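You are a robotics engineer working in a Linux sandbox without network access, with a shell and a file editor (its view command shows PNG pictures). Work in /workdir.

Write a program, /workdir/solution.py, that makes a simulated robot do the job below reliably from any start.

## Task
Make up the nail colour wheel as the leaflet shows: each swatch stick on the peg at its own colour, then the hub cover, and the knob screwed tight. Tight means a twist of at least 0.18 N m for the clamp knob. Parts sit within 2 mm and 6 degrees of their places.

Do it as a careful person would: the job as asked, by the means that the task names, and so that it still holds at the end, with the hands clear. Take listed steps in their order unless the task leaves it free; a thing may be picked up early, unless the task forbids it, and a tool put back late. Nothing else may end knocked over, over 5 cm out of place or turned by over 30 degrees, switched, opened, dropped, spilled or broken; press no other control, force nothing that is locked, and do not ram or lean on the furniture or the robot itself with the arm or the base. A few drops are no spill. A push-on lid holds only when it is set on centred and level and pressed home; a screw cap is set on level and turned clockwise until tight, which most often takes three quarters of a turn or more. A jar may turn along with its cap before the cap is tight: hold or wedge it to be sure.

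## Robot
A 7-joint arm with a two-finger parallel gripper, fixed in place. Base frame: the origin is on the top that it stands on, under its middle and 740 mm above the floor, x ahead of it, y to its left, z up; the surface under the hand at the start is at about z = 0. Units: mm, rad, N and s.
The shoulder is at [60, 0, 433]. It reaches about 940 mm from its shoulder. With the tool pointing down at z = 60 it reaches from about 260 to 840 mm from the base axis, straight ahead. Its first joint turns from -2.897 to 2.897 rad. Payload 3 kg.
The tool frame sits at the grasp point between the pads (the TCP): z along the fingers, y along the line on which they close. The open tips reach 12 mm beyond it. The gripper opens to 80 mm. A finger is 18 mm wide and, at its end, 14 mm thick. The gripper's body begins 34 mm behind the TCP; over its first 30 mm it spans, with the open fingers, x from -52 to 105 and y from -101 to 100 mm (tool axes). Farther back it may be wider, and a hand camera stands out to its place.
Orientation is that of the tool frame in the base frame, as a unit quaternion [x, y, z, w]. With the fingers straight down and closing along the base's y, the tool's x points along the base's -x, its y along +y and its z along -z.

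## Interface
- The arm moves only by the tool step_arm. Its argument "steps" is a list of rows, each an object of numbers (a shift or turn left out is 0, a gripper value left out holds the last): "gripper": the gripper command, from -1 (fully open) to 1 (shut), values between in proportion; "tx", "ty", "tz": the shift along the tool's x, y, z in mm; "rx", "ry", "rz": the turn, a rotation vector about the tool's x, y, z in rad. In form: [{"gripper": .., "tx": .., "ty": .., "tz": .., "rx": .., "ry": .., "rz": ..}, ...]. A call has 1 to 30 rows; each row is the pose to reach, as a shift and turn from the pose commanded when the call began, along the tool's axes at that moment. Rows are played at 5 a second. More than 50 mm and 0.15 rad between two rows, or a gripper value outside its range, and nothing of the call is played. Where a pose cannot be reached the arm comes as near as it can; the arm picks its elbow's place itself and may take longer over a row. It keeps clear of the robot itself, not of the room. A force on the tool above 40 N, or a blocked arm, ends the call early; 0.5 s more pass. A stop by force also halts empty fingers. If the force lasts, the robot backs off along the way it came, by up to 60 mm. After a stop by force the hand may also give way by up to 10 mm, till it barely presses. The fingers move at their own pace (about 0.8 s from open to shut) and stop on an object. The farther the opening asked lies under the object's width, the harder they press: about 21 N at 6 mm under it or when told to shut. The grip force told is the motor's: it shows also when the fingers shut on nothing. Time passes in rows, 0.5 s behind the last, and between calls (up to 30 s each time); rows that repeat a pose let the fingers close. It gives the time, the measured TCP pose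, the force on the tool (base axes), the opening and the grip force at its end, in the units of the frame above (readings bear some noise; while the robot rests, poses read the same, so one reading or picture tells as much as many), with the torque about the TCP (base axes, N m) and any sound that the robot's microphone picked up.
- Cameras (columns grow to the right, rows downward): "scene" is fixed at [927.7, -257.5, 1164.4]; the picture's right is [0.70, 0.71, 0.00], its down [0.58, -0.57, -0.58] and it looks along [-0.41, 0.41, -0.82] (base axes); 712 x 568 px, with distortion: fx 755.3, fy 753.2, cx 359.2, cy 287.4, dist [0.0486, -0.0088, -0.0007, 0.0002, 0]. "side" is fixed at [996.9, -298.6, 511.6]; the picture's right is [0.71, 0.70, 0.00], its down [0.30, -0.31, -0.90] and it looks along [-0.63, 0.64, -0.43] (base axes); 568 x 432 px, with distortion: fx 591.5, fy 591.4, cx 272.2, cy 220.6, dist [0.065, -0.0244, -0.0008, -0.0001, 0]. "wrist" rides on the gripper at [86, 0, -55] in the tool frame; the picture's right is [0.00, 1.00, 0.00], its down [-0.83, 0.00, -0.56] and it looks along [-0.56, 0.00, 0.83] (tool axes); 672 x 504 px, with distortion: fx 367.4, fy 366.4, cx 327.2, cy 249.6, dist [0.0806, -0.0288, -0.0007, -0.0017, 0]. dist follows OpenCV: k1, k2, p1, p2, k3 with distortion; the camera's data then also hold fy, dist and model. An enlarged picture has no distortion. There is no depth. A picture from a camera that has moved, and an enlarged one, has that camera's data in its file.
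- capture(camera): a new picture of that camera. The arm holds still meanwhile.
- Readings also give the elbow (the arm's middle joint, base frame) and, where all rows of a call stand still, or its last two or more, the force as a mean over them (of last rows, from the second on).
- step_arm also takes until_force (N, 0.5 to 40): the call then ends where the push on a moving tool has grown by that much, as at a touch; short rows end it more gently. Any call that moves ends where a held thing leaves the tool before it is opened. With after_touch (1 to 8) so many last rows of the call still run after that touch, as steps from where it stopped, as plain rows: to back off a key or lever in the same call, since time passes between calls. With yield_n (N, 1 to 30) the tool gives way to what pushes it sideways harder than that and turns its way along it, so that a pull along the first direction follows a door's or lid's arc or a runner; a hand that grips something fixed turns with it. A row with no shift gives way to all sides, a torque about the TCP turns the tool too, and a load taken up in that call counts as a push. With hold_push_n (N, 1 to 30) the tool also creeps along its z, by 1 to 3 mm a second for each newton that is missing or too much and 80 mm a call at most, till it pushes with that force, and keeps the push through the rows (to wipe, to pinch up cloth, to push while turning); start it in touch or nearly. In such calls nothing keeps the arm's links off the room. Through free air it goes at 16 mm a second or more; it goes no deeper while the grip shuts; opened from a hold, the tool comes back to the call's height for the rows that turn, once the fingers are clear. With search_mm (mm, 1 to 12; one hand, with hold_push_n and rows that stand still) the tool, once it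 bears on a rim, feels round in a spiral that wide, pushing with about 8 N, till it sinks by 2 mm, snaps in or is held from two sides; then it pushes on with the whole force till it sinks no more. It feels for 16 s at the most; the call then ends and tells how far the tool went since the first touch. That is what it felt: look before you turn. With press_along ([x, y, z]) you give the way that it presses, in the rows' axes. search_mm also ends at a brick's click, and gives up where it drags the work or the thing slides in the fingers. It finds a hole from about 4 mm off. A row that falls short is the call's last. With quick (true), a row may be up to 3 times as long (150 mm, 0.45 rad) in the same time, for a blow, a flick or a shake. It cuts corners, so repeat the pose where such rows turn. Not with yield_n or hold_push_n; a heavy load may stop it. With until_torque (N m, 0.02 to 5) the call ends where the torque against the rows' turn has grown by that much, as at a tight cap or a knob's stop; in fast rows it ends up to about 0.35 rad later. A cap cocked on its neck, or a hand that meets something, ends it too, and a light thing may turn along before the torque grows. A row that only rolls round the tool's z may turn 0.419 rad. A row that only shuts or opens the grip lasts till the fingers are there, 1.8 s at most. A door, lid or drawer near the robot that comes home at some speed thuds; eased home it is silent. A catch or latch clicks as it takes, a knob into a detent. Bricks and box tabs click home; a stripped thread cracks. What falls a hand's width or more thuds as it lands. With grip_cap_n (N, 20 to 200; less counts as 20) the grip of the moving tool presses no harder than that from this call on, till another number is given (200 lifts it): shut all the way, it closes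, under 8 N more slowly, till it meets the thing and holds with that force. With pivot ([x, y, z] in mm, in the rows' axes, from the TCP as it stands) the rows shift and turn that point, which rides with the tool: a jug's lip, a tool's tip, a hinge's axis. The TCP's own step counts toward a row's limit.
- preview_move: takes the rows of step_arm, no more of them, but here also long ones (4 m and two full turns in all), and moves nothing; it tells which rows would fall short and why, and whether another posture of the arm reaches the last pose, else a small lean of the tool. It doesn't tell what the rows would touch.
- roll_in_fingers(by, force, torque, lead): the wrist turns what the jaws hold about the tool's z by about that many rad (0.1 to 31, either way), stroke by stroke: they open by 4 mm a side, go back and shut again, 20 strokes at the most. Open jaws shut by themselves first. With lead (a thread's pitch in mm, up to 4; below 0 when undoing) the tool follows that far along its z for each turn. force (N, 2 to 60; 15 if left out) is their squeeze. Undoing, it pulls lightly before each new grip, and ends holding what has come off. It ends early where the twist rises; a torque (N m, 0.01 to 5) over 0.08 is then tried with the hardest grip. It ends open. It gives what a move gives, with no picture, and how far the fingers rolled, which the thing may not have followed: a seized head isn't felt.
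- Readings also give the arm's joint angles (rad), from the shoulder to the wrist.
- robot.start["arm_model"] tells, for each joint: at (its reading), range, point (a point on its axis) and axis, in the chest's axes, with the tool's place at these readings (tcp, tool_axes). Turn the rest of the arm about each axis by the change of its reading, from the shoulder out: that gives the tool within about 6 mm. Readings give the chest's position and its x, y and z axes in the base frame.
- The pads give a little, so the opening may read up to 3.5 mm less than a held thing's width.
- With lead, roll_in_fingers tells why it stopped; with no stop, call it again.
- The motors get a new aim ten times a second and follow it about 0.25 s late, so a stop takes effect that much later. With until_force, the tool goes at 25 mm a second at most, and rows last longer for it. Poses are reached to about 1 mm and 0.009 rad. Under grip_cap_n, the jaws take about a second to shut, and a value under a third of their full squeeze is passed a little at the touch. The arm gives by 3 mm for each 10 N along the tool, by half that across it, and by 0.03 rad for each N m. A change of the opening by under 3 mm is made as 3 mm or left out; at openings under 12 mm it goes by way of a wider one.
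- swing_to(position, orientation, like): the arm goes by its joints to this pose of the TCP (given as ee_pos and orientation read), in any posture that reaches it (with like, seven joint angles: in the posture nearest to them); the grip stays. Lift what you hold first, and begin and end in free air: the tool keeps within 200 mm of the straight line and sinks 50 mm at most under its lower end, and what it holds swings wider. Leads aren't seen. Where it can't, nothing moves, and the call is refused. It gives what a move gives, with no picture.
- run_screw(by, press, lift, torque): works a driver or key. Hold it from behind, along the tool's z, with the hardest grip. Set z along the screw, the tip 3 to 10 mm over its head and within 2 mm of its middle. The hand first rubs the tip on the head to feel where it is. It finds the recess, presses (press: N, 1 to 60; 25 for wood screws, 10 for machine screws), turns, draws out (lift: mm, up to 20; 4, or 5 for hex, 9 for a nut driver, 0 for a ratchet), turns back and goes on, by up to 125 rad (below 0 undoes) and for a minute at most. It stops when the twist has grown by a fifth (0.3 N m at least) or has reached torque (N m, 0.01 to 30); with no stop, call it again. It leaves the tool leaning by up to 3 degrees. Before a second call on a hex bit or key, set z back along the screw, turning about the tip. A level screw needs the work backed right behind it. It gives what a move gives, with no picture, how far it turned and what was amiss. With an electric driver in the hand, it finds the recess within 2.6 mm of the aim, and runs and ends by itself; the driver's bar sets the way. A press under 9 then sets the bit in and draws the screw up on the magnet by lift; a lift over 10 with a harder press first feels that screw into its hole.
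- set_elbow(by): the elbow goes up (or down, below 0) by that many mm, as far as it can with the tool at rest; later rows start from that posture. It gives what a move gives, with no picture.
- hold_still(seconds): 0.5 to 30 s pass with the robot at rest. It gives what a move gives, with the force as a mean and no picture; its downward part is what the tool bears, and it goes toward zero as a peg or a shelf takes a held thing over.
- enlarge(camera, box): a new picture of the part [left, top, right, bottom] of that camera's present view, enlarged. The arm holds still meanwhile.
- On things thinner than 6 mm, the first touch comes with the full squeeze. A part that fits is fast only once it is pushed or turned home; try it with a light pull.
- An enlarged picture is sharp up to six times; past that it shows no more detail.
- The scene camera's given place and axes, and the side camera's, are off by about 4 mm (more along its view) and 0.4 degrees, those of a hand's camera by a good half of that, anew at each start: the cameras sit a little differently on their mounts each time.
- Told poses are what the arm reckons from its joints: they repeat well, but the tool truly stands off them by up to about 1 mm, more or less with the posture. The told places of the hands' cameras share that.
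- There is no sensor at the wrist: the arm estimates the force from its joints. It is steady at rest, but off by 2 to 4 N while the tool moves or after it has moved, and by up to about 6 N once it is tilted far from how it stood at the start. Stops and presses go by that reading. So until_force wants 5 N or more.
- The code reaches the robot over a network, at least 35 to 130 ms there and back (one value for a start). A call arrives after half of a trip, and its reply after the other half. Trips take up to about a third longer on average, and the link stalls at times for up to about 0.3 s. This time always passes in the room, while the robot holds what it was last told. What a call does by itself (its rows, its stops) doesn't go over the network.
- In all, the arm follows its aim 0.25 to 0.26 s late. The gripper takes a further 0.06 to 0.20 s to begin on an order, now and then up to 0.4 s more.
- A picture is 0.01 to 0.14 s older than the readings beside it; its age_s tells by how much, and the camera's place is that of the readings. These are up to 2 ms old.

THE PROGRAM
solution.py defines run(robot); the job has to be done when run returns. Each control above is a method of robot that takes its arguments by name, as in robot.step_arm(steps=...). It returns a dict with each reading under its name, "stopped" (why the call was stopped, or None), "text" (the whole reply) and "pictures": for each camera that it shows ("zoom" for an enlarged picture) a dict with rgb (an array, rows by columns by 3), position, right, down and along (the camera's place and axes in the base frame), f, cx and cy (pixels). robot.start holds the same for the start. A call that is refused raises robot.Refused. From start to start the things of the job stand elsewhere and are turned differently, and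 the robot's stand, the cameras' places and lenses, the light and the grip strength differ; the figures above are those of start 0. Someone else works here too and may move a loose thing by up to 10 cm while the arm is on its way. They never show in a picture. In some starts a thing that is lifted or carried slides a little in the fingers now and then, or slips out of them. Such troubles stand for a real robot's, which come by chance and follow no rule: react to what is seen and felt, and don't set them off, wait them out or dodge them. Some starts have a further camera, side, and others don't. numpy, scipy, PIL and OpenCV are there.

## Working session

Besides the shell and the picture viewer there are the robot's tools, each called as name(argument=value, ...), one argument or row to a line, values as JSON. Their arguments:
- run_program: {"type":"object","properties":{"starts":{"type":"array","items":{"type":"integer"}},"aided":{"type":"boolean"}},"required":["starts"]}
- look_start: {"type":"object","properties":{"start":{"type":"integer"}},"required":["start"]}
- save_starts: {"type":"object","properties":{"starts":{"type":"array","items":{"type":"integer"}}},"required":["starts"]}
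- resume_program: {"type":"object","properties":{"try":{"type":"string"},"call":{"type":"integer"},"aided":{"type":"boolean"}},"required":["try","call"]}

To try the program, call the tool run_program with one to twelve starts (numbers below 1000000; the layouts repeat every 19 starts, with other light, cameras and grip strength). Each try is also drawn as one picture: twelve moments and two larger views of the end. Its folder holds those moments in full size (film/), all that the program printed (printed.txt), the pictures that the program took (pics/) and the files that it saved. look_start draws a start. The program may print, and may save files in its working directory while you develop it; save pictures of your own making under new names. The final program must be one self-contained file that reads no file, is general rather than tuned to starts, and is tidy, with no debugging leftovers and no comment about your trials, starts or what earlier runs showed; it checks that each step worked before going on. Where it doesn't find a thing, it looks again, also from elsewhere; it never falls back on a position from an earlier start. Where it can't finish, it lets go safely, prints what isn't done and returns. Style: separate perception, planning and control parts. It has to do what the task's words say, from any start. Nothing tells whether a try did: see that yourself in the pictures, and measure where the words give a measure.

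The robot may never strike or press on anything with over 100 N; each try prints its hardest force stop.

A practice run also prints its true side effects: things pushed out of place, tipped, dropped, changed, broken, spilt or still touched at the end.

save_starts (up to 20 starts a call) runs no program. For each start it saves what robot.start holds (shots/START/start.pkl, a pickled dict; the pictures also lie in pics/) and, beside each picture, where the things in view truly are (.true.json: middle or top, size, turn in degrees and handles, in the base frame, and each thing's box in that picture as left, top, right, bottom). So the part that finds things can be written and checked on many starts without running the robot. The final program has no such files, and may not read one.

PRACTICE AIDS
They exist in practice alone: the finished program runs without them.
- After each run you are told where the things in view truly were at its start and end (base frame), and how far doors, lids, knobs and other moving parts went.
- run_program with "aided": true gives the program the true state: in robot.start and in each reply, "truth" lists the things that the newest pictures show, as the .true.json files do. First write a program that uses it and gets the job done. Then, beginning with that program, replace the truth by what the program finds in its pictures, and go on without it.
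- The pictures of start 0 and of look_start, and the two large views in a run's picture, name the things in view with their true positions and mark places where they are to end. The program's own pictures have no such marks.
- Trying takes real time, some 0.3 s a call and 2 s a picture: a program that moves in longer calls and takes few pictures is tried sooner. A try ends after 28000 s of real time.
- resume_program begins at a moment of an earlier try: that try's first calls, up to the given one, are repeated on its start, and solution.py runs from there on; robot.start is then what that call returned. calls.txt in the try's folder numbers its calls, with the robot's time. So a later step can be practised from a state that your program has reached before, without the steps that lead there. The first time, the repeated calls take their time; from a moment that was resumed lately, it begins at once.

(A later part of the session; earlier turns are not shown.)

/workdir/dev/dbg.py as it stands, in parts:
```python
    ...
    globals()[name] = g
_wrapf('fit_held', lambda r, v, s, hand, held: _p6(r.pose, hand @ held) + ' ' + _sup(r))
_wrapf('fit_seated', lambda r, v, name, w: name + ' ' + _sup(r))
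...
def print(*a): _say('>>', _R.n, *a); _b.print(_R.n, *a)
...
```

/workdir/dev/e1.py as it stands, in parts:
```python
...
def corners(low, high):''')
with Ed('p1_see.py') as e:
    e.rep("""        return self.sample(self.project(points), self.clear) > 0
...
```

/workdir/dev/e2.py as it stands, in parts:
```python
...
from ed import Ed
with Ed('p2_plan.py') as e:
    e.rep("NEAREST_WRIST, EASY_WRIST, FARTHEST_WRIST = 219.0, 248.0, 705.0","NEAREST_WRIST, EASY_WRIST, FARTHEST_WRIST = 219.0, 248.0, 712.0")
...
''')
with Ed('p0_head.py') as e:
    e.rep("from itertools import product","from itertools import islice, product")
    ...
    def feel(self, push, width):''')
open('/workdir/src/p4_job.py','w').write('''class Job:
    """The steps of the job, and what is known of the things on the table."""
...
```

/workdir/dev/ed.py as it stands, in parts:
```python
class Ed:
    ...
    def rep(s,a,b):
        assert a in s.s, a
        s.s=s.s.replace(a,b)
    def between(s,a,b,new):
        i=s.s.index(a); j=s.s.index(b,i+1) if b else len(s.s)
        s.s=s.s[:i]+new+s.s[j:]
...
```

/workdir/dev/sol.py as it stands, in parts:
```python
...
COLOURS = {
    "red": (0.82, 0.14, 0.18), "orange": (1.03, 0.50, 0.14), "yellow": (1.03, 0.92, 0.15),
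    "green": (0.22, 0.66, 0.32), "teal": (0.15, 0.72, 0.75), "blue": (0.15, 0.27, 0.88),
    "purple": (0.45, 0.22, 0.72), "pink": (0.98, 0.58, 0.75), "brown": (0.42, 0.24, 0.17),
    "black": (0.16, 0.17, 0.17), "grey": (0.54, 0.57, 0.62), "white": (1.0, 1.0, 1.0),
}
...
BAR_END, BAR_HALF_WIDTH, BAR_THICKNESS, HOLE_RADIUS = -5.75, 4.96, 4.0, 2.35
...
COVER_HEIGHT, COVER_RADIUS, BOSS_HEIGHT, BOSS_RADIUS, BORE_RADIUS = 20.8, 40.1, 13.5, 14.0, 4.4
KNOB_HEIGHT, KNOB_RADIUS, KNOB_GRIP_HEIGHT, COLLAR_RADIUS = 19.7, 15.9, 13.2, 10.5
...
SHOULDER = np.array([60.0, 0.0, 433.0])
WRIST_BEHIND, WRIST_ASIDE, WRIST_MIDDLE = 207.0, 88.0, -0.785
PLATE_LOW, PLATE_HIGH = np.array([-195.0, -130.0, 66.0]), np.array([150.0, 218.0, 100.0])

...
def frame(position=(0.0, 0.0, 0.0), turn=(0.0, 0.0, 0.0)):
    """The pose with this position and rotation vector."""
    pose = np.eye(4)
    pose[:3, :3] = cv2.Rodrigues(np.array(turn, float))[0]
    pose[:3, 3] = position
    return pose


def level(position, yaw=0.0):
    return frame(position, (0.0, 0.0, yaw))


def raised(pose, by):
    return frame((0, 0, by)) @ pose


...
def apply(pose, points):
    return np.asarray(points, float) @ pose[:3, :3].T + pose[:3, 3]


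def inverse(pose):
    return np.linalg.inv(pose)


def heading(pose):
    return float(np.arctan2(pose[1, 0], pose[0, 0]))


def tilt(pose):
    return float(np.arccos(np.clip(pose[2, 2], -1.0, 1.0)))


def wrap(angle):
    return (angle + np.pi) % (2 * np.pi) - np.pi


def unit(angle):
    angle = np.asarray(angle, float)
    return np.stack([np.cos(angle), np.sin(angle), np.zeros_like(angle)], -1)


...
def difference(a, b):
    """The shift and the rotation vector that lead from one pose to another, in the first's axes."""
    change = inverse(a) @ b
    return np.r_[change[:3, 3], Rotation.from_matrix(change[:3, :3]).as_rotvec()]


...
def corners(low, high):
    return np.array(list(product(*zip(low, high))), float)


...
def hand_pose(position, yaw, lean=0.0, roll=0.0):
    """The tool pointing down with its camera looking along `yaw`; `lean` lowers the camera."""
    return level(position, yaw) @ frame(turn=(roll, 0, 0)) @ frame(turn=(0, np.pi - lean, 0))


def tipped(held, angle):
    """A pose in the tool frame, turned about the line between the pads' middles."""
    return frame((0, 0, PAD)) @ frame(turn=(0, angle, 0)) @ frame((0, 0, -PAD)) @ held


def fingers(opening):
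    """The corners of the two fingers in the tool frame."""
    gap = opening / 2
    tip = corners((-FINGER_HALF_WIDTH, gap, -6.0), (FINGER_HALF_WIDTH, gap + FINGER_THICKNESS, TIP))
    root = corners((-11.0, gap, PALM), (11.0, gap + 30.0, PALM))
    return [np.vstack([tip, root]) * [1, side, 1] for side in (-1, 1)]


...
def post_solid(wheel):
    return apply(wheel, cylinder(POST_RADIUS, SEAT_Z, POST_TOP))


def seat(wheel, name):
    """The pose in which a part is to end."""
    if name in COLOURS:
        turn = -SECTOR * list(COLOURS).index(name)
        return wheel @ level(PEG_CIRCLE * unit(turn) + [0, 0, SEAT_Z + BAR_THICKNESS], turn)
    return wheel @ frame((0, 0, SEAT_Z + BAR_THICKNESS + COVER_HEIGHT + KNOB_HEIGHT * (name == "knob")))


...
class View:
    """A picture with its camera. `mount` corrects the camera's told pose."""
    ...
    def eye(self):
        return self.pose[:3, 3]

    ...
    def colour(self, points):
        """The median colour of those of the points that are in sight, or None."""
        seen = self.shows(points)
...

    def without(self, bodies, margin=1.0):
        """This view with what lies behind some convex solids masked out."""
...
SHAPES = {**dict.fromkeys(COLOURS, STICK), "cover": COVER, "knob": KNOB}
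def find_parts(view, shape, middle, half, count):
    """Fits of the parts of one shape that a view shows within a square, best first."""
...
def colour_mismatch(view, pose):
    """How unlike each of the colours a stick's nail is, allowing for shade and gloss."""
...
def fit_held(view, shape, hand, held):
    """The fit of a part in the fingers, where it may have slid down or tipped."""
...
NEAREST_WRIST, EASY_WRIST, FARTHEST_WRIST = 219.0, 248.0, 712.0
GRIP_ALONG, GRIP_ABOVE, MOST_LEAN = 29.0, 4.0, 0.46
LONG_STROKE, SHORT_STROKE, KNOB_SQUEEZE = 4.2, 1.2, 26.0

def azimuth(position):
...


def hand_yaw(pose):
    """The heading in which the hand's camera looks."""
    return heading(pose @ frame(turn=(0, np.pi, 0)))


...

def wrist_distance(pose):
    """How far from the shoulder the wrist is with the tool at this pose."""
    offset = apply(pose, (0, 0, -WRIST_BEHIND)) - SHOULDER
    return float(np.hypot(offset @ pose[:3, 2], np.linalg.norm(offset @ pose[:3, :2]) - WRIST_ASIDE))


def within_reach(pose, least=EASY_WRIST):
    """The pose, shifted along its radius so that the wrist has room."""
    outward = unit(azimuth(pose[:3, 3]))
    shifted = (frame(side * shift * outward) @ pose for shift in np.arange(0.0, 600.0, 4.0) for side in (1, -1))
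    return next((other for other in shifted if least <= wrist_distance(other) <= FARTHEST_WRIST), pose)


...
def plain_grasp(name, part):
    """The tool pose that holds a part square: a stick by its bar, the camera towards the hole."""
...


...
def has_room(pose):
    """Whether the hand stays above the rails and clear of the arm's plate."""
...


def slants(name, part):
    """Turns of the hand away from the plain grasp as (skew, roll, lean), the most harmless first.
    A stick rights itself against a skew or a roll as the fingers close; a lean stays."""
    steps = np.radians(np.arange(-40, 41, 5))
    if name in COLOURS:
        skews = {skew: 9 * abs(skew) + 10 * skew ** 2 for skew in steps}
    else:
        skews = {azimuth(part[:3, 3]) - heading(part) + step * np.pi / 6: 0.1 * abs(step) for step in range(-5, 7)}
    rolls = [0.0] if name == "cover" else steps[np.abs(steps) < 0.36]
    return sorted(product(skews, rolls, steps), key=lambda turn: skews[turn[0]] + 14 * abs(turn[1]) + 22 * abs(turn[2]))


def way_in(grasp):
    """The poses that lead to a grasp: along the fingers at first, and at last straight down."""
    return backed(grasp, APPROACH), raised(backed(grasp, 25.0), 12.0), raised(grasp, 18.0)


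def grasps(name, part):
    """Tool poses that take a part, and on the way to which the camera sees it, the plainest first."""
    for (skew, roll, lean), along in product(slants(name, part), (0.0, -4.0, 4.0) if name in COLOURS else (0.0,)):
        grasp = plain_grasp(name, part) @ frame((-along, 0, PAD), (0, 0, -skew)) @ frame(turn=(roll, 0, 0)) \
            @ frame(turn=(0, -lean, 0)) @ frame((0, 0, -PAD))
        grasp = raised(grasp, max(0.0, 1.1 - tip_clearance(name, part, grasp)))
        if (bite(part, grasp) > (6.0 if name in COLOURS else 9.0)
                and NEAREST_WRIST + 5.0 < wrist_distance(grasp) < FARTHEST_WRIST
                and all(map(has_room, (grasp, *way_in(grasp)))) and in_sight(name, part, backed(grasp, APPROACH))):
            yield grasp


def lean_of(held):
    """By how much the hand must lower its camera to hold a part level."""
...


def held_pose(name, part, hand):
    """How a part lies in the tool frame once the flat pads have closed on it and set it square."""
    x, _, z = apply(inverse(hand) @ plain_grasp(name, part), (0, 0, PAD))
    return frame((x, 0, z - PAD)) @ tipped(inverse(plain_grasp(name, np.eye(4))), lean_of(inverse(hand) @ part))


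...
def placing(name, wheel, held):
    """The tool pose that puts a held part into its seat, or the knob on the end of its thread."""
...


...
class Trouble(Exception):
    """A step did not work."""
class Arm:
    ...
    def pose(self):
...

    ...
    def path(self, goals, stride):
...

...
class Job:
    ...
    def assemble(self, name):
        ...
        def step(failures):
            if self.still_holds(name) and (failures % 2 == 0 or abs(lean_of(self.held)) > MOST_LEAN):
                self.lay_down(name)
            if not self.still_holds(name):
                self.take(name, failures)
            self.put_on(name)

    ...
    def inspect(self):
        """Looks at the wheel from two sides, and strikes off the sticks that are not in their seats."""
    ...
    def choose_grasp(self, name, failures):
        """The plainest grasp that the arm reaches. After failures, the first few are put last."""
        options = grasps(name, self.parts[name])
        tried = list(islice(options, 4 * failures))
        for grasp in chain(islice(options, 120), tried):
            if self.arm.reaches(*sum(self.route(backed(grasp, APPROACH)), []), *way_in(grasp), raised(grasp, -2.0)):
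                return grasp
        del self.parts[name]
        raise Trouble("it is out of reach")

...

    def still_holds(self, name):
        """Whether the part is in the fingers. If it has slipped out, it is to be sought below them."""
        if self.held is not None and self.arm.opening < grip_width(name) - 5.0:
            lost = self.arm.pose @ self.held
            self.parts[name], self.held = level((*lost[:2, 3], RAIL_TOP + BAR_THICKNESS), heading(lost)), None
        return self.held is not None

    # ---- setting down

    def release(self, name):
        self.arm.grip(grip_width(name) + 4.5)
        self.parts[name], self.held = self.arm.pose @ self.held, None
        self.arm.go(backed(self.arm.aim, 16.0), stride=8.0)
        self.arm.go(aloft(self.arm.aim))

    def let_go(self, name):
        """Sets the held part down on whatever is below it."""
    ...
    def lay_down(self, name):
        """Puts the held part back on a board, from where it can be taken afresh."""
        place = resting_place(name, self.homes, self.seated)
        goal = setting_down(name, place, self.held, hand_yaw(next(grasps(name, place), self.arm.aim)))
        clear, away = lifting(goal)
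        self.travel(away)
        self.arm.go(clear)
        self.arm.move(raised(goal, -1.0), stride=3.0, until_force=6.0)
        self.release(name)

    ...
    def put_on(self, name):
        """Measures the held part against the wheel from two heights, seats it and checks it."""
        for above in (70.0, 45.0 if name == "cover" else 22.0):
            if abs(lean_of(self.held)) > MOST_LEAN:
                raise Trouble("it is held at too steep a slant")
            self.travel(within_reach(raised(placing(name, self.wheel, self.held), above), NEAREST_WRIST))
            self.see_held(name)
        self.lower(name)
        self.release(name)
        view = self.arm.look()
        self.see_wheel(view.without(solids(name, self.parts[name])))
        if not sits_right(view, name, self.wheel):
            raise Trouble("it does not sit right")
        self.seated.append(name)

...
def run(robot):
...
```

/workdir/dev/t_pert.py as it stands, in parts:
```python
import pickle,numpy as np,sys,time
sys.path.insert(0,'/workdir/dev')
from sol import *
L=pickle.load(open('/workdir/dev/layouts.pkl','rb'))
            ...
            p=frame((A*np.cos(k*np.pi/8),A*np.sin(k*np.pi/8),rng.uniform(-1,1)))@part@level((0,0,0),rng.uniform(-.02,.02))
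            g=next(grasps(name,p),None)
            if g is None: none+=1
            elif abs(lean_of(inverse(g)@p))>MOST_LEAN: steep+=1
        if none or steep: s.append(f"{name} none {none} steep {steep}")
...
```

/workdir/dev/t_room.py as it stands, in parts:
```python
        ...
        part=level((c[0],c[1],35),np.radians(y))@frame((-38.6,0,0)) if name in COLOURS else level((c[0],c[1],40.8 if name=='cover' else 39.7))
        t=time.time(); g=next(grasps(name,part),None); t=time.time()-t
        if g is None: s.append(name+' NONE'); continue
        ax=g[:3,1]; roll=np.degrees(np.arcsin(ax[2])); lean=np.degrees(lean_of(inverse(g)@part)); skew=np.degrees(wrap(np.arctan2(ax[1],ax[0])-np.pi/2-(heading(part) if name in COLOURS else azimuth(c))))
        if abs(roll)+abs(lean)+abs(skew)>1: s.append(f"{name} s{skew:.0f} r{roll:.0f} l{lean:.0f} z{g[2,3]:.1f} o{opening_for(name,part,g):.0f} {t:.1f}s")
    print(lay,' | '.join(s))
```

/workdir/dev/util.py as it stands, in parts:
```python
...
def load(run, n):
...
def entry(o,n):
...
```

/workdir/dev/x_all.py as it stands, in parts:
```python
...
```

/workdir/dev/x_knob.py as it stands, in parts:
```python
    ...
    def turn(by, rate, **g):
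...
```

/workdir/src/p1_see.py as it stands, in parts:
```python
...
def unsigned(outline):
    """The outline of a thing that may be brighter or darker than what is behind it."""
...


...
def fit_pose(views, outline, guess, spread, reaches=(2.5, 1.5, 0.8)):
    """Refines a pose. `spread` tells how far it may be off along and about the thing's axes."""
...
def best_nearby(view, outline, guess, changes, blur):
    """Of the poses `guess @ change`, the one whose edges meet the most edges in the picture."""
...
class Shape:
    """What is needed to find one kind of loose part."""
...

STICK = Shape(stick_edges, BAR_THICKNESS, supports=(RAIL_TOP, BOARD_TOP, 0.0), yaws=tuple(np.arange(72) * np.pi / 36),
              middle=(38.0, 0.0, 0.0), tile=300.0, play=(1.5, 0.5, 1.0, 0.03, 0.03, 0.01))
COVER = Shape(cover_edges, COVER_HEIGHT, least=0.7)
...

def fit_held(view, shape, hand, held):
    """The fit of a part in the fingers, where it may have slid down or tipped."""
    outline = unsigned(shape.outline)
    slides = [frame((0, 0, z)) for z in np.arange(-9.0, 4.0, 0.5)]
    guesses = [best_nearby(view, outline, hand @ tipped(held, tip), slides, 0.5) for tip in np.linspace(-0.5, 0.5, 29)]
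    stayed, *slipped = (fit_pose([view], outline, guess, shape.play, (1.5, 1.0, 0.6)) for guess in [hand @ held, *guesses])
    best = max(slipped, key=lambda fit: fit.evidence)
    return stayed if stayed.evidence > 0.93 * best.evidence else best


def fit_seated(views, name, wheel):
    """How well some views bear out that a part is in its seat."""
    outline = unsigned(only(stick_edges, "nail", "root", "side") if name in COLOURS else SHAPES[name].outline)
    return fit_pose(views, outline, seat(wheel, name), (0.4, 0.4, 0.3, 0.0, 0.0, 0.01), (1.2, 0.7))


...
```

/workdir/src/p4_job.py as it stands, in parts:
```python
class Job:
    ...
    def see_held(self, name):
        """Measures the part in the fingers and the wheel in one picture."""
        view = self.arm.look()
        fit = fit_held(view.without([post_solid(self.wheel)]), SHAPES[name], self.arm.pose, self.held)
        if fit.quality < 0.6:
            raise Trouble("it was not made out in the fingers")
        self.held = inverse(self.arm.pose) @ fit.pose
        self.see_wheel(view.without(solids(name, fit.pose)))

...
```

```bash
cd /workdir && cat > dev/mk_held.py <<'E'
import sys,pickle,glob,re; sys.path.insert(0,'dev')
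from sol import *; from util import *
out=[]
for f in sorted(glob.glob('runs/0[12]*/out.pkl')):
    o=pickle.load(open(f,'rb')); run=f.split('/')[1]
    if int(run[:3])<17 or 'mount' not in o: continue
    txt=open(f[:-7]+'log.txt').read()
    ns={int(m) for m in re.findall(r'^ +(\d+) fit_held',txt,re.M)}
    last=None
    for l in o['log']:
        if l['n'] not in ns or l['held'] is None or not l['truth']: continue
        r=l['reading']; H=frame(r['ee_pos'],Rotation.from_quat(r['orientation']).as_rotvec())
        c=[t for t in l['truth'] if 'centre' in t and np.linalg.norm(np.array(t['centre'])-H[:3,3])<30 and t['name'] in('swatch stick','hub cover','clamp knob')]
        if not c: continue
        t=min(c,key=lambda t:np.linalg.norm(np.array(t['centre'])-H[:3,3]))
        name={'hub cover':'cover','clamp knob':'knob'}.get(t['name'])
        if name is None:
            name=min(COLOURS,key=lambda n:abs(wrap(heading(seat(l['wheel'],n))-np.radians(t['yaw']))))
        first=last is None or l['n']-last[0]>3
        out.append(dict(run=run,n=l['n'],pic=l['pic'],mount=o['mount'],H=H,width=r['width'],wheel=l['wheel'],held=l['held'],held0=l['held'] if first else last[1],first=first,truth=t,name=name))
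        last=(l['n'],out[-1]['held0'])
pickle.dump(out,open('dev/held.pkl','wb')); print(len(out))
E
python3 dev/mk_held.py; cat > dev/t_held.py <<'E'
import sys,pickle,inspect; sys.path.insert(0,'dev')
import os; os.environ['OMP_NUM_THREADS']='1'; os.environ['OPENBLAS_NUM_THREADS']='1'
from sol import *; from util import *
import sol
from multiprocessing import Pool
cv2.setNumThreads(1)
D=pickle.load(open('dev/held.pkl','rb'))
def view(d):
    v=View(d['pic'],d['mount']).without([apply(d['H'],f) for f in fingers(d['width'])],0.3)
    return v.without([post_solid(d['wheel'])])
def one(i):
    d=D[i]; a=d['name'] if 'name' in inspect.signature(fit_held).parameters else SHAPES[d['name']]
    f=fit_held(view(d),a,d['H'],d['held0'])
    mid={'cover':(0,0,-COVER_HEIGHT/2),'knob':(0,0,-KNOB_HEIGHT/2)}.get(d['name'],(38.6,0,-0.5))
    return i,np.degrees(tilt(f.pose)),apply(f.pose,mid)-d['truth']['centre'],f.quality,difference(d['H']@d['held0'],f.pose),np.degrees(tilt(d['H']@d['held0']))
if __name__=='__main__':
    with Pool(os.cpu_count()) as p: R=p.map(one,range(len(D)))
    bad=0
    for i,t,e,q,df,t0 in R:
        d=D[i]
        if abs(t-d['truth']['tilt'])>3 or np.abs(e).max()>2.2 or q<0.62:
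            bad+=1; print(i,d['run'],d['n'],d['name'],'lean',round(np.degrees(lean_of(d['held0']))),'tilt',round(t,1),'true',d['truth']['tilt'],'stay',round(t0,1),e.round(1),round(q,2),df[:3].round(1),np.degrees(df[3:]).round(1))
    print(bad,len(R))
    print('true tips', sorted([abs(D[i]['truth']['tilt']-round(t0)) for i,t,e,q,df,t0 in R])[-40:])
E
nproc; time python3 dev/t_held.py
```

```text
791
2
32 019_start18 413 knob lean 0 tilt 0.7 true 5 stay 0.3 [ 0.1  0.1 -0.3] 0.77 [ 0.3 -0.4  0.4] [-0.3 -0.7 -0. ]
57 019_start5 339 white lean 0 tilt 14.2 true 4 stay 0.2 [-3.   0.7 -4.7] 0.86 [-0.9  0.2  1.4] [-0.3 14.4 -0.1]
61 019_start5 500 knob lean 0 tilt 5.7 true 10 stay 0.1 [ 0.4  1.6 -0.9] 0.68 [-0.4 -0.7 -0.2] [-0.2 -5.7 -0. ]
62 019_start5 502 knob lean 0 tilt 6.0 true 11 stay 5.7 [-0.1  0.6 -1.3] 0.64 [ 0.2 -0.5  0. ] [-0.1  0.4 -0. ]
69 019_start9 180 green lean 5 tilt 1.7 true 9 stay 0.1 [0.  0.2 1. ] 0.97 [-0.4  0.2  0.1] [-1.6 -0.2 -0.5]
70 019_start9 182 green lean 5 tilt 1.0 true 7 stay 1.8 [-0.9 -0.4 -0.3] 0.9 [-0.4 -0.1  0.2] [-0.8  0.1 -0.4]
211 020_start8 127 green lean 0 tilt 1.2 true 5 stay 0.2 [-0.2 -0.5  0.1] 0.98 [-0.4  0.6 -0.7] [-1.3 -0.5 -0.2]
212 020_start8 129 green lean 0 tilt 0.3 true 4 stay 1.3 [-0.3 -0.1  0.8] 1.0 [-1.4  0.5  0.2] [-1.  -0.1 -0.2]
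239 021_start0 128 green lean 0 tilt 1.5 true 5 stay 0.2 [1.  0.9 1.4] 0.88 [0.8 0.2 0.1] [-1.3 -0.2 -0.7]
273 021_start11 123 green lean 0 tilt 1.1 true 5 stay 0.1 [-0.8  0.8  1.6] 0.89 [-0.  -0.2 -0.2] [-1.1 -0.2 -0.2]
274 021_start11 125 green lean 0 tilt 0.2 true 4 stay 1.2 [-0.1  0.8  1.6] 1.0 [-0.5 -0.1  0.1] [-1.  -0.1 -0.1]
294 021_start14 77 orange lean 0 tilt 1.1 true 0 stay 0.1 [-0.1 -1.3  2.5] 0.98 [0.2 0.7 2. ] [ 0.1  1.1 -0.2]
315 021_start17 53 red lean 0 tilt 0.5 true 4 stay 0.1 [0.3 0.4 1.1] 0.91 [ 1.1  0.1 -0. ] [-0.6 -0.   0.1]
316 021_start17 55 red lean 0 tilt 0.3 true 4 stay 0.6 [-0.1  0.3  1.3] 1.0 [0.5 0.4 0.6] [-0.7  0.1 -0. ]
341 021_start17 405 knob lean 0 tilt 3.6 true 0 stay 0.2 [ 1.6  1.4 -1.4] 0.92 [ 0.7  0.1 -0.7] [ 0.1 -3.7  0. ]
373 026_start0 139 green lean 0 tilt 0.9 true 5 stay 0.3 [1.6 0.9 0.6] 0.97 [ 1.1  0.  -0.3] [-1.1 -0.  -0.4]
374 026_start0 141 green lean 0 tilt 0.4 true 4 stay 0.8 [1.1 0.2 0.6] 0.97 [0.3 0.4 0.4] [-0.7  0.6 -0.5]
390 026_start0 350 white lean 0 tilt 0.3 true 0 stay 0.4 [2.2 1.6 0.7] 1.0 [-0.5 -0.6 -0.8] [ 0.1 -0.1  0.1]
405 026_start1 173 blue lean 0 tilt 1.3 true 15 stay 0.1 [ 1.7 -0.3  1.1] 0.85 [-1.   0.4  0.4] [ 1.3 -0.5  0.6]
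406 026_start1 175 blue lean 0 tilt 0.3 true 13 stay 1.3 [ 1.4 -0.2  0.7] 0.88 [-0.7  0.5  0.2] [ 1.6 -0.5  0.6]
485 026_start6 164 green lean 20 tilt 12.2 true 4 stay 0.2 [-0.8 -0.3  2.8] 1.0 [1.3 0.  7.5] [ 0.5 12.1 -0. ]
507 026_start9 128 green lean 20 tilt 15.3 true 0 stay 0.3 [-0.7 -1.1  1.9] 0.55 [ 2.6  0.1 11.1] [ 0.4 15.1 -0. ]
557 028_start10 365 cover lean 0 tilt 0.3 true 0 stay 0.5 [2.3 0.1 0.2] 0.88 [ 0.8 -0.1  0.3] [ 0.1 -0.2  0. ]
558 028_start10 388 knob lean 0 tilt 0.3 true 5 stay 0.1 [ 0.5 -0.7  0.5] 0.77 [-0.2 -0.3  0.7] [-0.3 -0.1  0. ]
559 028_start10 390 knob lean 0 tilt 5.3 true 4 stay 0.4 [ 2.8 -0.3 -1.3] 0.94 [ 0.3 -0.6 -1.2] [-0.5 -5.5 -0. ]
611 028_start14 331 white lean 0 tilt 0.3 true 0 stay 0.3 [0.8 0.4 2.3] 1.0 [0.6 0.2 1.4] [-0.1  0.6 -0.1]
614 028_start14 385 knob lean 0 tilt 3.5 true 0 stay 0.3 [-0.9  0.8 -1.4] 1.0 [ 0.6  0.5 -0.6] [ 0.2 -3.6  0. ]
616 028_start15 51 red lean 0 tilt 10.1 true 0 stay 0.2 [ 0.9 -0.4 -4.5] 0.95 [-0.8 -0.3  1.9] [ 0.5 10.3 -0. ]
620 028_start15 102 yellow lean 0 tilt 9.8 true 0 stay 0.3 [-0.9 -0.2 -3.9] 0.98 [-0.8  0.2  2.2] [-0.1 10.1  0.1]
621 028_start15 104 yellow lean 0 tilt 0.3 true 10 stay 10.0 [-0.7  0.7 -4.8] 0.9 [-0.3  0.3  1.8] [ 0.2 10.1 -0. ]
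624 028_start15 150 teal lean 0 tilt 9.7 true 0 stay 0.2 [-1.   1.1 -4.9] 0.96 [-0.6  0.3  0.5] [ 0.4  9.8 -0. ]
626 028_start15 174 blue lean 0 tilt 9.8 true 0 stay 0.2 [-0.8  1.  -5. ] 0.76 [-0.4  0.1  0.4] [-0.1  9.7  0.1]
632 028_start15 253 brown lean 0 tilt 10.2 true 0 stay 0.2 [ 1.3  3.  -4.5] 0.83 [-1.3  0.1  1.9] [ 0.8 10.1  0.2]
636 028_start15 302 grey lean 0 tilt 10.0 true 0 stay 0.2 [ 1.9  1.  -4.8] 0.98 [-0.5 -0.4  1.1] [-0.4 10.1 -0.1]
642 028_start15 392 knob lean 0 tilt 0.3 true 5 stay 0.0 [0.2 1.  0.6] 0.83 [0.6 0.6 0.5] [-0.2 -0.3  0. ]
643 028_start15 394 knob lean 0 tilt 0.1 true 5 stay 0.0 [ 0.5  1.5 -0.5] 0.69 [ 0.9  0.5 -0.1] [-0.1 -0.  -0. ]
671 028_start16 396 knob lean 0 tilt 5.3 true 5 stay 3.2 [ 1.   0.8 -2.6] 0.86 [ 1.2 -0.5 -1.4] [-0.3  2.2  0. ]
682 028_start20 174 blue lean 0 tilt 0.9 true 15 stay 0.1 [1.1 1.  0.9] 0.8 [-0.5 -0.1  0.8] [ 0.8 -0.2  0.8]
683 028_start20 176 blue lean 0 tilt 0.4 true 15 stay 0.6 [1.2 1.1 1.4] 0.8 [-0.2 -0.6  0.9] [ 0.9 -0.2  0.8]
686 028_start20 232 pink lean -25 tilt 0.7 true 6 stay 0.3 [-0.1  0.7 -0.1] 0.82 [-0.4 -0.9 -0.4] [ 0.2 -0.3  0. ]
687 028_start20 235 pink lean -25 tilt 0.8 true 5 stay 0.3 [-0.2  0.8  0.5] 0.92 [-0.3 -0.9 -0.7] [-0.  -1.1 -0.3]
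712 028_start25 127 green lean 15 tilt 24.6 true 5 stay 0.3 [0.2 0.  0.4] 0.75 [ 4.7  0.3 13. ] [ 0.2 24.8  0.1]
721 028_start25 255 pink lean 0 tilt 12.7 true 3 stay 0.4 [ 1.6  1.2 -6.1] 0.9 [-0.6  0.4 -1. ] [ 0.5 12.8 -0.1]
771 028_start5 153 teal lean 0 tilt 12.9 true 2 stay 0.2 [ 2.5  0.4 -5.5] 0.95 [-1.3  0.6  0.5] [ 0.2 13.   0.1]
789 028_start5 385 knob lean 0 tilt 5.2 true 5 stay 0.2 [ 0.7  2.3 -3.1] 0.86 [ 0.9 -0.8 -4.5] [-0.4 -5.4 -0. ]
45 791
true tips [3, 3, 3, 3, 3, 3, 3, 3, 3, 3, 4, 4, 4, 4, 4, 4, 4, 5, 5, 5, 5, 5, 5, 5, 5, 5, 5, 5, 5, 5, 5, 5, 5, 6, 9, 10, 12, 14, 15, 15]
real	3m53.389s
user	6m44.717s
sys	0m49.845s
```

```bash
cd /workdir && cat > /tmp/e3.py <<'E'
import sys; sys.path.insert(0,'/workdir/dev')
from ed import Ed
with Ed('p1_see.py') as e:
    e.between('def fit_held(', 'def fit_seated(', '''def fit_held(view, name, hand, held):
    """The fit of a part in the fingers, where it may have slid down or tipped, most likely by little."""
    def merit(fit):
        change = difference(hand @ held, fit.pose)
        return fit.evidence * (1 - 0.02 * abs(change[2]) - abs(change[4]))

    shape, outline = SHAPES[name], unsigned(SHAPES[name].outline)
    if name in COLOURS:
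        view = view.without([apply(hand @ held, FINGERS_SHADOW)], 0.3)
    slides = [frame((0, 0, z)) for z in np.arange(-9.0, 4.0, 0.5)]
    guesses = [best_nearby(view, outline, hand @ tipped(held, tip), slides, 0.5) for tip in np.linspace(-0.4, 0.4, 25)]
    stayed, *slipped = (fit_pose([view], outline, guess, shape.play, (1.5, 1.0, 0.6))
                        for guess in [hand @ held, *guesses])
    best = max(slipped, key=merit)
    return stayed if merit(stayed) > 0.95 * merit(best) else best


''')
    e.rep('''STICK = Shape(''', '''FINGERS_SHADOW = corners((20.0, -BAR_HALF_WIDTH, 0.0), (44.0, BAR_HALF_WIDTH, 0.0))
STICK = Shape(''')
    e.rep("play=(1.5, 0.5, 1.0, 0.03, 0.03, 0.01))", "play=(1.5, 0.5, 1.0, 0.1, 0.03, 0.01))")
with Ed('p4_job.py') as e:
    e.rep("fit_held(view.without([post_solid(self.wheel)]), SHAPES[name], ", "fit_held(view.without([post_solid(self.wheel)]), name, ")
E
python3 /tmp/e3.py && dev/mk.sh && sed -i 's/R=p.map(one,range(len(D)))/R=p.map(one,IDX)/; s/^def view(d):/IDX=sorted(set([32,57,61,62,69,70,211,212,239,273,294,315,341,373,390,405,406,485,486,507,508,557,558,559,611,614,616,617,620,621,624,625,626,627,632,633,636,637,642,643,671,682,683,686,687,712,721,722,771,772,789]+list(range(0,len(D),8)))) if len(sys.argv)<2 else range(len(D))\ndef view(d):/' dev/t_held.py && time python3 dev/t_held.py
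```

```text
32 019_start18 413 knob lean 0 tilt 0.7 true 5 stay 0.3 [ 0.1  0.1 -0.3] 0.77 [ 0.3 -0.4  0.4] [-0.3 -0.7 -0. ]
61 019_start5 500 knob lean 0 tilt 5.2 true 10 stay 0.1 [ 0.3  1.5 -0.8] 0.65 [-0.5 -0.8 -0.1] [-0.2 -5.2 -0. ]
62 019_start5 502 knob lean 0 tilt 6.0 true 11 stay 5.7 [-0.1  0.6 -1.3] 0.64 [ 0.2 -0.5  0. ] [-0.1  0.4 -0. ]
294 021_start14 77 orange lean 0 tilt 1.1 true 0 stay 0.1 [-0.1 -1.3  2.4] 0.98 [0.2 0.7 1.9] [ 0.1  1.  -0.2]
373 026_start0 139 green lean 0 tilt 1.7 true 5 stay 0.3 [1.6 0.8 0.7] 1.0 [ 1.1  0.  -0.3] [-1.9 -0.  -0.3]
557 028_start10 365 cover lean 0 tilt 0.3 true 0 stay 0.5 [2.3 0.1 0.2] 0.88 [ 0.8 -0.1  0.3] [ 0.1 -0.2  0. ]
558 028_start10 388 knob lean 0 tilt 0.3 true 5 stay 0.1 [ 0.5 -0.7  0.5] 0.77 [-0.2 -0.3  0.7] [-0.3 -0.1  0. ]
559 028_start10 390 knob lean 0 tilt 0.0 true 4 stay 0.4 [ 1.  -0.9  0.4] 0.83 [-0.6 -0.2  0.5] [-0.4 -0.2 -0. ]
642 028_start15 392 knob lean 0 tilt 0.3 true 5 stay 0.0 [0.2 1.  0.6] 0.83 [0.6 0.6 0.5] [-0.2 -0.3  0. ]
643 028_start15 394 knob lean 0 tilt 0.1 true 5 stay 0.0 [ 0.5  1.5 -0.5] 0.69 [ 0.9  0.5 -0.1] [-0.1 -0.  -0. ]
671 028_start16 396 knob lean 0 tilt 0.1 true 5 stay 3.2 [ 0.5  0.4 -1.1] 0.82 [-0.4 -0.5  0. ] [-0.3 -3.2 -0. ]
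682 028_start20 174 blue lean 0 tilt 10.5 true 15 stay 0.1 [0.5 0.9 0.6] 1.0 [-0.  -0.4  0.2] [10.5 -0.4  0.4]
686 028_start20 232 pink lean -25 tilt 2.5 true 6 stay 0.3 [-0.3  0.8 -0.6] 0.93 [-0.1 -0.9 -1.3] [ 2.1 -1.1 -0. ]
687 028_start20 235 pink lean -25 tilt 0.8 true 5 stay 0.3 [-0.2  0.8  0.5] 0.91 [-0.3 -0.9 -0.7] [ 0.2 -1.1 -0.3]
712 028_start25 127 green lean 15 tilt 2.4 true 5 stay 0.3 [-0.4 -0.3  4.8] 0.92 [0.3 0.3 1.7] [-2.1  0.6 -0.2]
15 145
true tips [1, 1, 1, 1, 2, 2, 2, 2, 2, 2, 3, 3, 3, 3, 4, 4, 4, 4, 4, 5, 5, 5, 5, 5, 5, 5, 5, 5, 5, 5, 5, 5, 5, 6, 9, 10, 12, 14, 15, 15]
real	0m41.184s
user	1m8.173s
sys	0m8.813s
```

```bash
cd /workdir && cat > /tmp/e4.py <<'E'
import sys; sys.path.insert(0,'/workdir/dev')
from ed import Ed
with Ed('p0_head.py') as e:
    e.rep('''WRIST_BEHIND, WRIST_ASIDE, WRIST_MIDDLE = 207.0, 88.0, -0.785
''', '''UPPER_ARM, FOREARM, FOREARM_CRANK = 326.6, 392.8, 0.212
WRIST_BEHIND, WRIST_ASIDE, WRIST_MIDDLE, MOST_BEND = 207.0, 88.0, -0.785, 0.576
''')
with Ed('p2_plan.py') as e:
    e.between('def wrist_distance(', 'def within_reach(', '''def wrist_offset(pose):
    """Where the wrist is from the shoulder with the tool at this pose: across the tool and along it."""
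    offset = apply(pose, (0, 0, -WRIST_BEHIND)) - SHOULDER
    return np.linalg.norm(offset @ pose[:3, :2]) - WRIST_ASIDE, offset @ pose[:3, 2]


def wrist_distance(pose):
    return float(np.hypot(*wrist_offset(pose)))


def wrist_bend(pose):
    """How far the hand is bent back against the forearm, with the elbow up."""
    distance = wrist_distance(pose)
    inner = np.arccos(np.clip((FOREARM ** 2 + distance ** 2 - UPPER_ARM ** 2) / (2 * FOREARM * distance), -1.0, 1.0))
    return float(inner + FOREARM_CRANK - np.arctan2(*wrist_offset(pose)))


''')
    e.between('def slants(', 'def way_in(', '''def suits_seat(name, wheel, lean):
    """Whether the arm can bring a part to its seat with the hand at this lean."""
    goal = placing(name, wheel, square_hold(name, lean))
    return (abs(lean) < MOST_LEAN and has_room(goal) and wrist_bend(goal) < MOST_BEND
            and wrist_distance(raised(goal, 20.0)) > NEAREST_WRIST and wrist_distance(goal) < FARTHEST_WRIST)


def needs_new_grasp(name, wheel, lean):
    return not suits_seat(name, wheel, lean) and any(suits_seat(name, wheel, other) for other in SLANTS)


def slants(name, part, wheel):
    """Turns of the hand away from the plain grasp as (skew, roll, lean), the most harmless first.
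    A stick rights itself against a skew as the fingers close; a roll or a lean stays."""
    if name in COLOURS:
        skews = {skew: 9 * abs(skew) + 10 * skew ** 2 for skew in SLANTS}
    else:
        skews = {azimuth(part[:3, 3]) - heading(part) + step * np.pi / 6: 0.1 * abs(step) for step in range(-5, 7)}
    rolls = [0.0] if name == "cover" else SLANTS[np.abs(SLANTS) < 0.36]
    leans = {lean: 22 * abs(lean) + 12 * any(needs_new_grasp(name, wheel, lean + give) for give in (-0.05, 0.05))
             for lean in SLANTS}
    return sorted(product(skews, rolls, leans), key=lambda turn: skews[turn[0]] + 14 * abs(turn[1]) + leans[turn[2]])


''')
    e.rep("def grasps(name, part):", "def grasps(name, part, wheel):")
    e.rep("product(slants(name, part), (0.0, -4.0, 4.0) if name in COLOURS else (0.0,)):", "product(slants(name, part, wheel), (0.0, -4.0, 4.0) if name in COLOURS else (0.0,)):")
    e.rep('''def held_pose(name, part, hand):''', '''def square_hold(name, lean):
    """How a part lies in the tool frame when it is held plainly, but for a lean."""
    return tipped(inverse(plain_grasp(name, np.eye(4))), lean)


def held_pose(name, part, hand):''')
    e.rep("tipped(inverse(plain_grasp(name, np.eye(4))), lean_of(inverse(hand) @ part))", "square_hold(name, lean_of(inverse(hand) @ part))")
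    e.rep("GRIP_ALONG, GRIP_ABOVE, MOST_LEAN = 29.0, 4.0, 0.46\n", "GRIP_ALONG, GRIP_ABOVE, MOST_LEAN, SLANTS = 29.0, 4.0, 0.5, np.radians(np.arange(-40, 41, 5))\n")
with Ed('p4_job.py') as e:
    e.rep("(failures % 2 == 0 or abs(lean_of(self.held)) > MOST_LEAN)", "(failures % 2 == 0 or self.holds_awkwardly(name))")
    e.rep('''            if abs(lean_of(self.held)) > MOST_LEAN:
                raise Trouble("it is held at too steep a slant")''', '''            if self.holds_awkwardly(name):
                raise Trouble("it has to be laid down and taken at another slant")''')
    e.rep('''    # ---- setting down
''', '''    def holds_awkwardly(self, name):
        return needs_new_grasp(name, self.wheel, lean_of(self.held))

    # ---- setting down
''')
    e.rep("grasps(name, self.parts[name])", "grasps(name, self.parts[name], self.wheel)")
    e.rep("grasps(name, place)", "grasps(name, place, self.wheel)")
E
python3 /tmp/e4.py && dev/mk.sh && python3 - <<'E'
import re
for f in ('dev/t_room.py','dev/t_pert.py'):
    s=open(f).read()
    s=s.replace("grasps(name,part)","grasps(name,part,W)").replace("grasps(name,p)","grasps(name,p,W)").replace("    s=[]\n","    s=[]; W=level((*L[lay][0][1][:2],0),np.radians(L[lay][0][2]+90))\n")
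    s=s.replace("abs(lean_of(inverse(g)@p))>MOST_LEAN","needs_new_grasp(name,W,lean_of(inverse(g)@p))")
    s=s.replace("{t:.1f}s\")","{t:.1f}s\"+' REGRASP'*needs_new_grasp(name,W,np.radians(lean)))")
    open(f,'w').write(s)
E
python3 dev/t_room.py; python3 -c "
import sys; sys.path.insert(0,'dev')
from sol import *
print(wrist_bend(hand_pose((258.9,-92.6,41.9),0)))
for xy in [(326,-100),(315,-98),(290,-80),(260,-60),(208,517),(260,600)]:
    W=level((*xy,0),np.radians(23))
    print(xy,{n:[int(round(np.degrees(l))) for l in SLANTS if suits_seat(n,W,l)][::99]+[int(round(np.degrees(l))) for l in SLANTS[::-1] if suits_seat(n,W,l)][::99] for n in SHAPES})
"
```

```text
0 cover s0 r-0 l-15 z42.3 o38 0.0s
1 blue s25 r-15 l0 z40.3 o31 0.2s | pink s25 r-15 l-25 z42.9 o31 0.7s REGRASP | brown s0 r0 l5 z39.0 o20 0.0s | white s5 r-0 l0 z39.0 o22 0.0s
2 red s5 r-0 l0 z39.0 o22 0.0s | cover s0 r-0 l-15 z42.3 o38 0.0s
3 cover s-150 r0 l0 z40.5 o38 0.0s
4 cover s-150 r0 l0 z40.5 o38 0.0s
5 cover s0 r-0 l-15 z42.3 o38 0.0s | knob s-60 r15 l0 z41.7 o42 0.0s
6 red s10 r-0 l5 z39.0 o23 0.0s | green s0 r0 l15 z38.8 o20 0.1s | cover s-150 r0 l0 z40.5 o38 0.0s
7 cover s-180 r0 l-0 z40.5 o38 0.0s
8 cover s-150 r0 l10 z41.8 o38 0.0s
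9 red s15 r-0 l0 z39.0 o25 0.0s | green s5 r-0 l15 z38.8 o22 0.1s | cover s-30 r-0 l-15 z42.3 o38 0.0s
10 cover s30 r-0 l-0 z40.5 o38 0.0s | knob s-60 r5 l0 z37.2 o42 0.0s
11 cover s0 r-0 l-20 z42.8 o38 0.0s
12 cover s-150 r0 l5 z41.1 o38 0.0s
13 cover s-150 r0 l0 z40.5 o38 0.0s
14 cover s0 r-0 l-20 z42.8 o38 0.0s
15 cover s0 r-0 l-15 z42.3 o38 0.0s | knob s-90 r5 l0 z37.2 o42 0.0s
16 cover s0 r-0 l-15 z42.3 o38 0.0s | knob s-30 r5 l0 z37.2 o42 0.0s
17 cover s0 r-0 l-15 z42.3 o38 0.0s
18 cover s30 r-0 l-0 z40.5 o38 0.0s | knob s-60 r5 l0 z37.2 o42 0.0s
0.573427258646581
(326, -100) {'red': [-25, 10], 'orange': [-25, 10], 'yellow': [-25, 10], 'green': [-25, 10], 'teal': [-25, 20], 'blue': [-25, 20], 'purple': [0, 20], 'pink': [5, 20], 'brown': [0, 20], 'black': [0, 20], 'grey': [-25, 20], 'white': [-25, 20], 'cover': [-25, 5], 'knob': [-25, 5]}
(315, -98) {'red': [-25, 10], 'orange': [-25, 10], 'yellow': [-25, 10], 'green': [-25, 10], 'teal': [-25, 20], 'blue': [-25, 20], 'purple': [0, 20], 'pink': [5, 20], 'brown': [5, 20], 'black': [0, 20], 'grey': [-25, 20], 'white': [-25, 20], 'cover': [-25, 5], 'knob': [-25, 5]}
(290, -80) {'red': [-25, 5], 'orange': [-25, 5], 'yellow': [-25, 5], 'green': [-25, 5], 'teal': [-25, 20], 'blue': [-10, 20], 'purple': [15, 20], 'pink': [15, 20], 'brown': [15, 20], 'black': [10, 20], 'grey': [-25, 20], 'white': [-25, 10], 'cover': [-25, 0], 'knob': [-25, -10]}
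(260, -60) {'red': [-25, 0], 'orange': [-25, 0], 'yellow': [-25, 0], 'green': [-25, 0], 'teal': [], 'blue': [], 'purple': [], 'pink': [], 'brown': [], 'black': [], 'grey': [-25, -20], 'white': [-25, 0], 'cover': [-25, -15], 'knob': [-25, -20]}
(208, 517) {'red': [-25, 20], 'orange': [-25, 20], 'yellow': [-25, 20], 'green': [-25, 20], 'teal': [-20, 20], 'blue': [-25, 20], 'purple': [-25, 20], 'pink': [-25, 20], 'brown': [-25, 20], 'black': [-25, 20], 'grey': [-25, 20], 'white': [-25, 20], 'cover': [-25, 25], 'knob': [-25, 25]}
(260, 600) {'red': [-25, 20], 'orange': [-25, 20], 'yellow': [-25, 20], 'green': [-25, 20], 'teal': [-25, 20], 'blue': [-25, 20], 'purple': [-25, 20], 'pink': [-25, 20], 'brown': [-25, 20], 'black': [-25, 20], 'grey': [-20, 20], 'white': [-20, 20], 'cover': [-25, 25], 'knob': [-25, 25]}
```

```bash
cd /workdir && cat > /tmp/e5.py <<'E'
import sys; sys.path.insert(0,'/workdir/dev')
from ed import Ed
with Ed('p2_plan.py') as e:
    e.rep('''    return (abs(lean) < MOST_LEAN and has_room(goal) and wrist_bend(goal) < MOST_BEND
            and wrist_distance(raised(goal, 20.0)) > NEAREST_WRIST and wrist_distance(goal) < FARTHEST_WRIST)
''', '''    return (has_room(goal) and wrist_bend(goal) < MOST_BEND
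            and wrist_distance(raised(goal, 20.0)) > NEAREST_WRIST and wrist_distance(goal) < FARTHEST_WRIST)
''')
    e.rep('''    return not suits_seat(name, wheel, lean) and any(suits_seat(name, wheel, other) for other in SLANTS)
''', '''    """Whether a part held at this lean has to be laid down and taken at another."""
    return abs(lean) > MOST_LEAN or (not suits_seat(name, wheel, lean) and any(
        suits_seat(name, wheel, other) for other in SLANTS[np.abs(SLANTS) < MOST_LEAN]))
''')
    e.rep("12 * any(needs_new_grasp(name, wheel, lean + give) for give in (-0.05, 0.05))", "6 * sum(needs_new_grasp(name, wheel, lean + give) for give in (-0.05, 0, 0.05))")
    e.rep("29.0, 4.0, 0.5, np", "29.0, 4.0, 0.46, np")
E
python3 /tmp/e5.py && dev/mk.sh && python3 dev/t_room.py | head -3 && sed -i "s/lambda r, v, s, hand, held/lambda r, v, s, hand, held/" dev/dbg.py && dev/mk.sh dev/x_all.py; grep -h "pickcol\|sits_right True [a-z]* [0-9]" runs/02[68]*/log.txt | awk '{print $(NF-3),$(NF-2),$(NF-1),$NF, ($1=="pickcol"?"pick":"seat")}' | sort -k4,4g | head -30
```

```text
0 cover s0 r-0 l-15 z42.3 o38 0.0s
1 blue s25 r-15 l0 z40.3 o31 0.2s | pink s25 r-15 l-25 z42.9 o31 0.7s REGRASP | brown s0 r0 l5 z39.0 o20 0.0s | white s5 r-0 l0 z39.0 o22 0.0s
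2 red s5 r-0 l0 z39.0 o22 0.0s | cover s0 r-0 l-15 z42.3 o38 0.0s
grey 0.06 black -0.01 pick
grey 0.05 black -0.00 pick
blue 0.11 purple +0.02 seat
white 0.06 grey +0.03 seat
black 0.04 grey +0.04 pick
black 0.04 grey +0.04 pick
grey 0.03 black +0.04 seat
grey 0.03 black +0.04 seat
grey 0.03 black +0.05 pick
red 0.09 brown +0.05 pick
white 0.03 grey +0.05 pick
white 0.08 grey +0.05 seat
black 0.03 grey +0.06 pick
black 0.04 grey +0.06 pick
black 0.04 grey +0.06 seat
brown 0.02 black +0.06 seat
brown 0.03 black +0.06 seat
brown 0.03 black +0.06 seat
green 0.19 black +0.06 pick
grey 0.03 black +0.06 seat
white 0.03 grey +0.06 pick
white 0.03 grey +0.06 seat
black 0.05 grey +0.07 pick
grey 0.02 black +0.07 seat
grey 0.02 black +0.07 seat
grey 0.02 black +0.07 seat
grey 0.03 white +0.07 seat
red 0.08 brown +0.07 pick
white 0.01 grey +0.07 seat
white 0.02 grey +0.07 pick
```

```bash
cd /workdir && cat > dev/mk_surv.py <<'E'
import os; os.environ['OMP_NUM_THREADS']='1'; os.environ['OPENBLAS_NUM_THREADS']='1'
import sys,pickle,glob,re; sys.path.insert(0,'dev')
from sol import *; from util import *
from multiprocessing import Pool
cv2.setNumThreads(1)
def one(f):
    o=pickle.load(open(f,'rb')); run=f.split('/')[1]
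    L=[l for l in o['log'] if not l['parts'] and abs(l['reading']['ee_pos'][2]-285)<3 and l['wheel'] is not None][-6:]
    if len(L)<6: return None
    out=[]
    for l in L:
        v,H,_=entry(o,l['n']); yaw=hand_yaw(H)
        for fit in find_parts(v,STICK,v.eye+220*unit(yaw),270.0,14):
            p=fit.pose
            nail=v.colour(apply(p,[(x,y,2.0) for x in np.arange(55.0,70.0,2.0) for y in (-3.5,-1.2,1.2,3.5)]))
            bar=v.colour(apply(p,[(x,y,0.0) for x in np.arange(36.0,49.0,2.0) for y in (-2.0,0.0,2.0)]))
            out.append(dict(n=l['n'],pose=p,rating=fit.rating,mis=colour_mismatch(v,p),nail=nail,bar=bar,eye=v.eye))
    return run,out
if __name__=='__main__':
    fs=[f for f in sorted(glob.glob('runs/0*/out.pkl')) if int(f[5:8])>=17]
    with Pool(2) as p: R=[r for r in p.map(one,fs,1) if r]
    pickle.dump(R,open('dev/surv.pkl','wb')); print(len(R))
E
time python3 dev/mk_surv.py
```

```text
31
real	4m39.830s
user	8m40.785s
sys	0m15.360s
```

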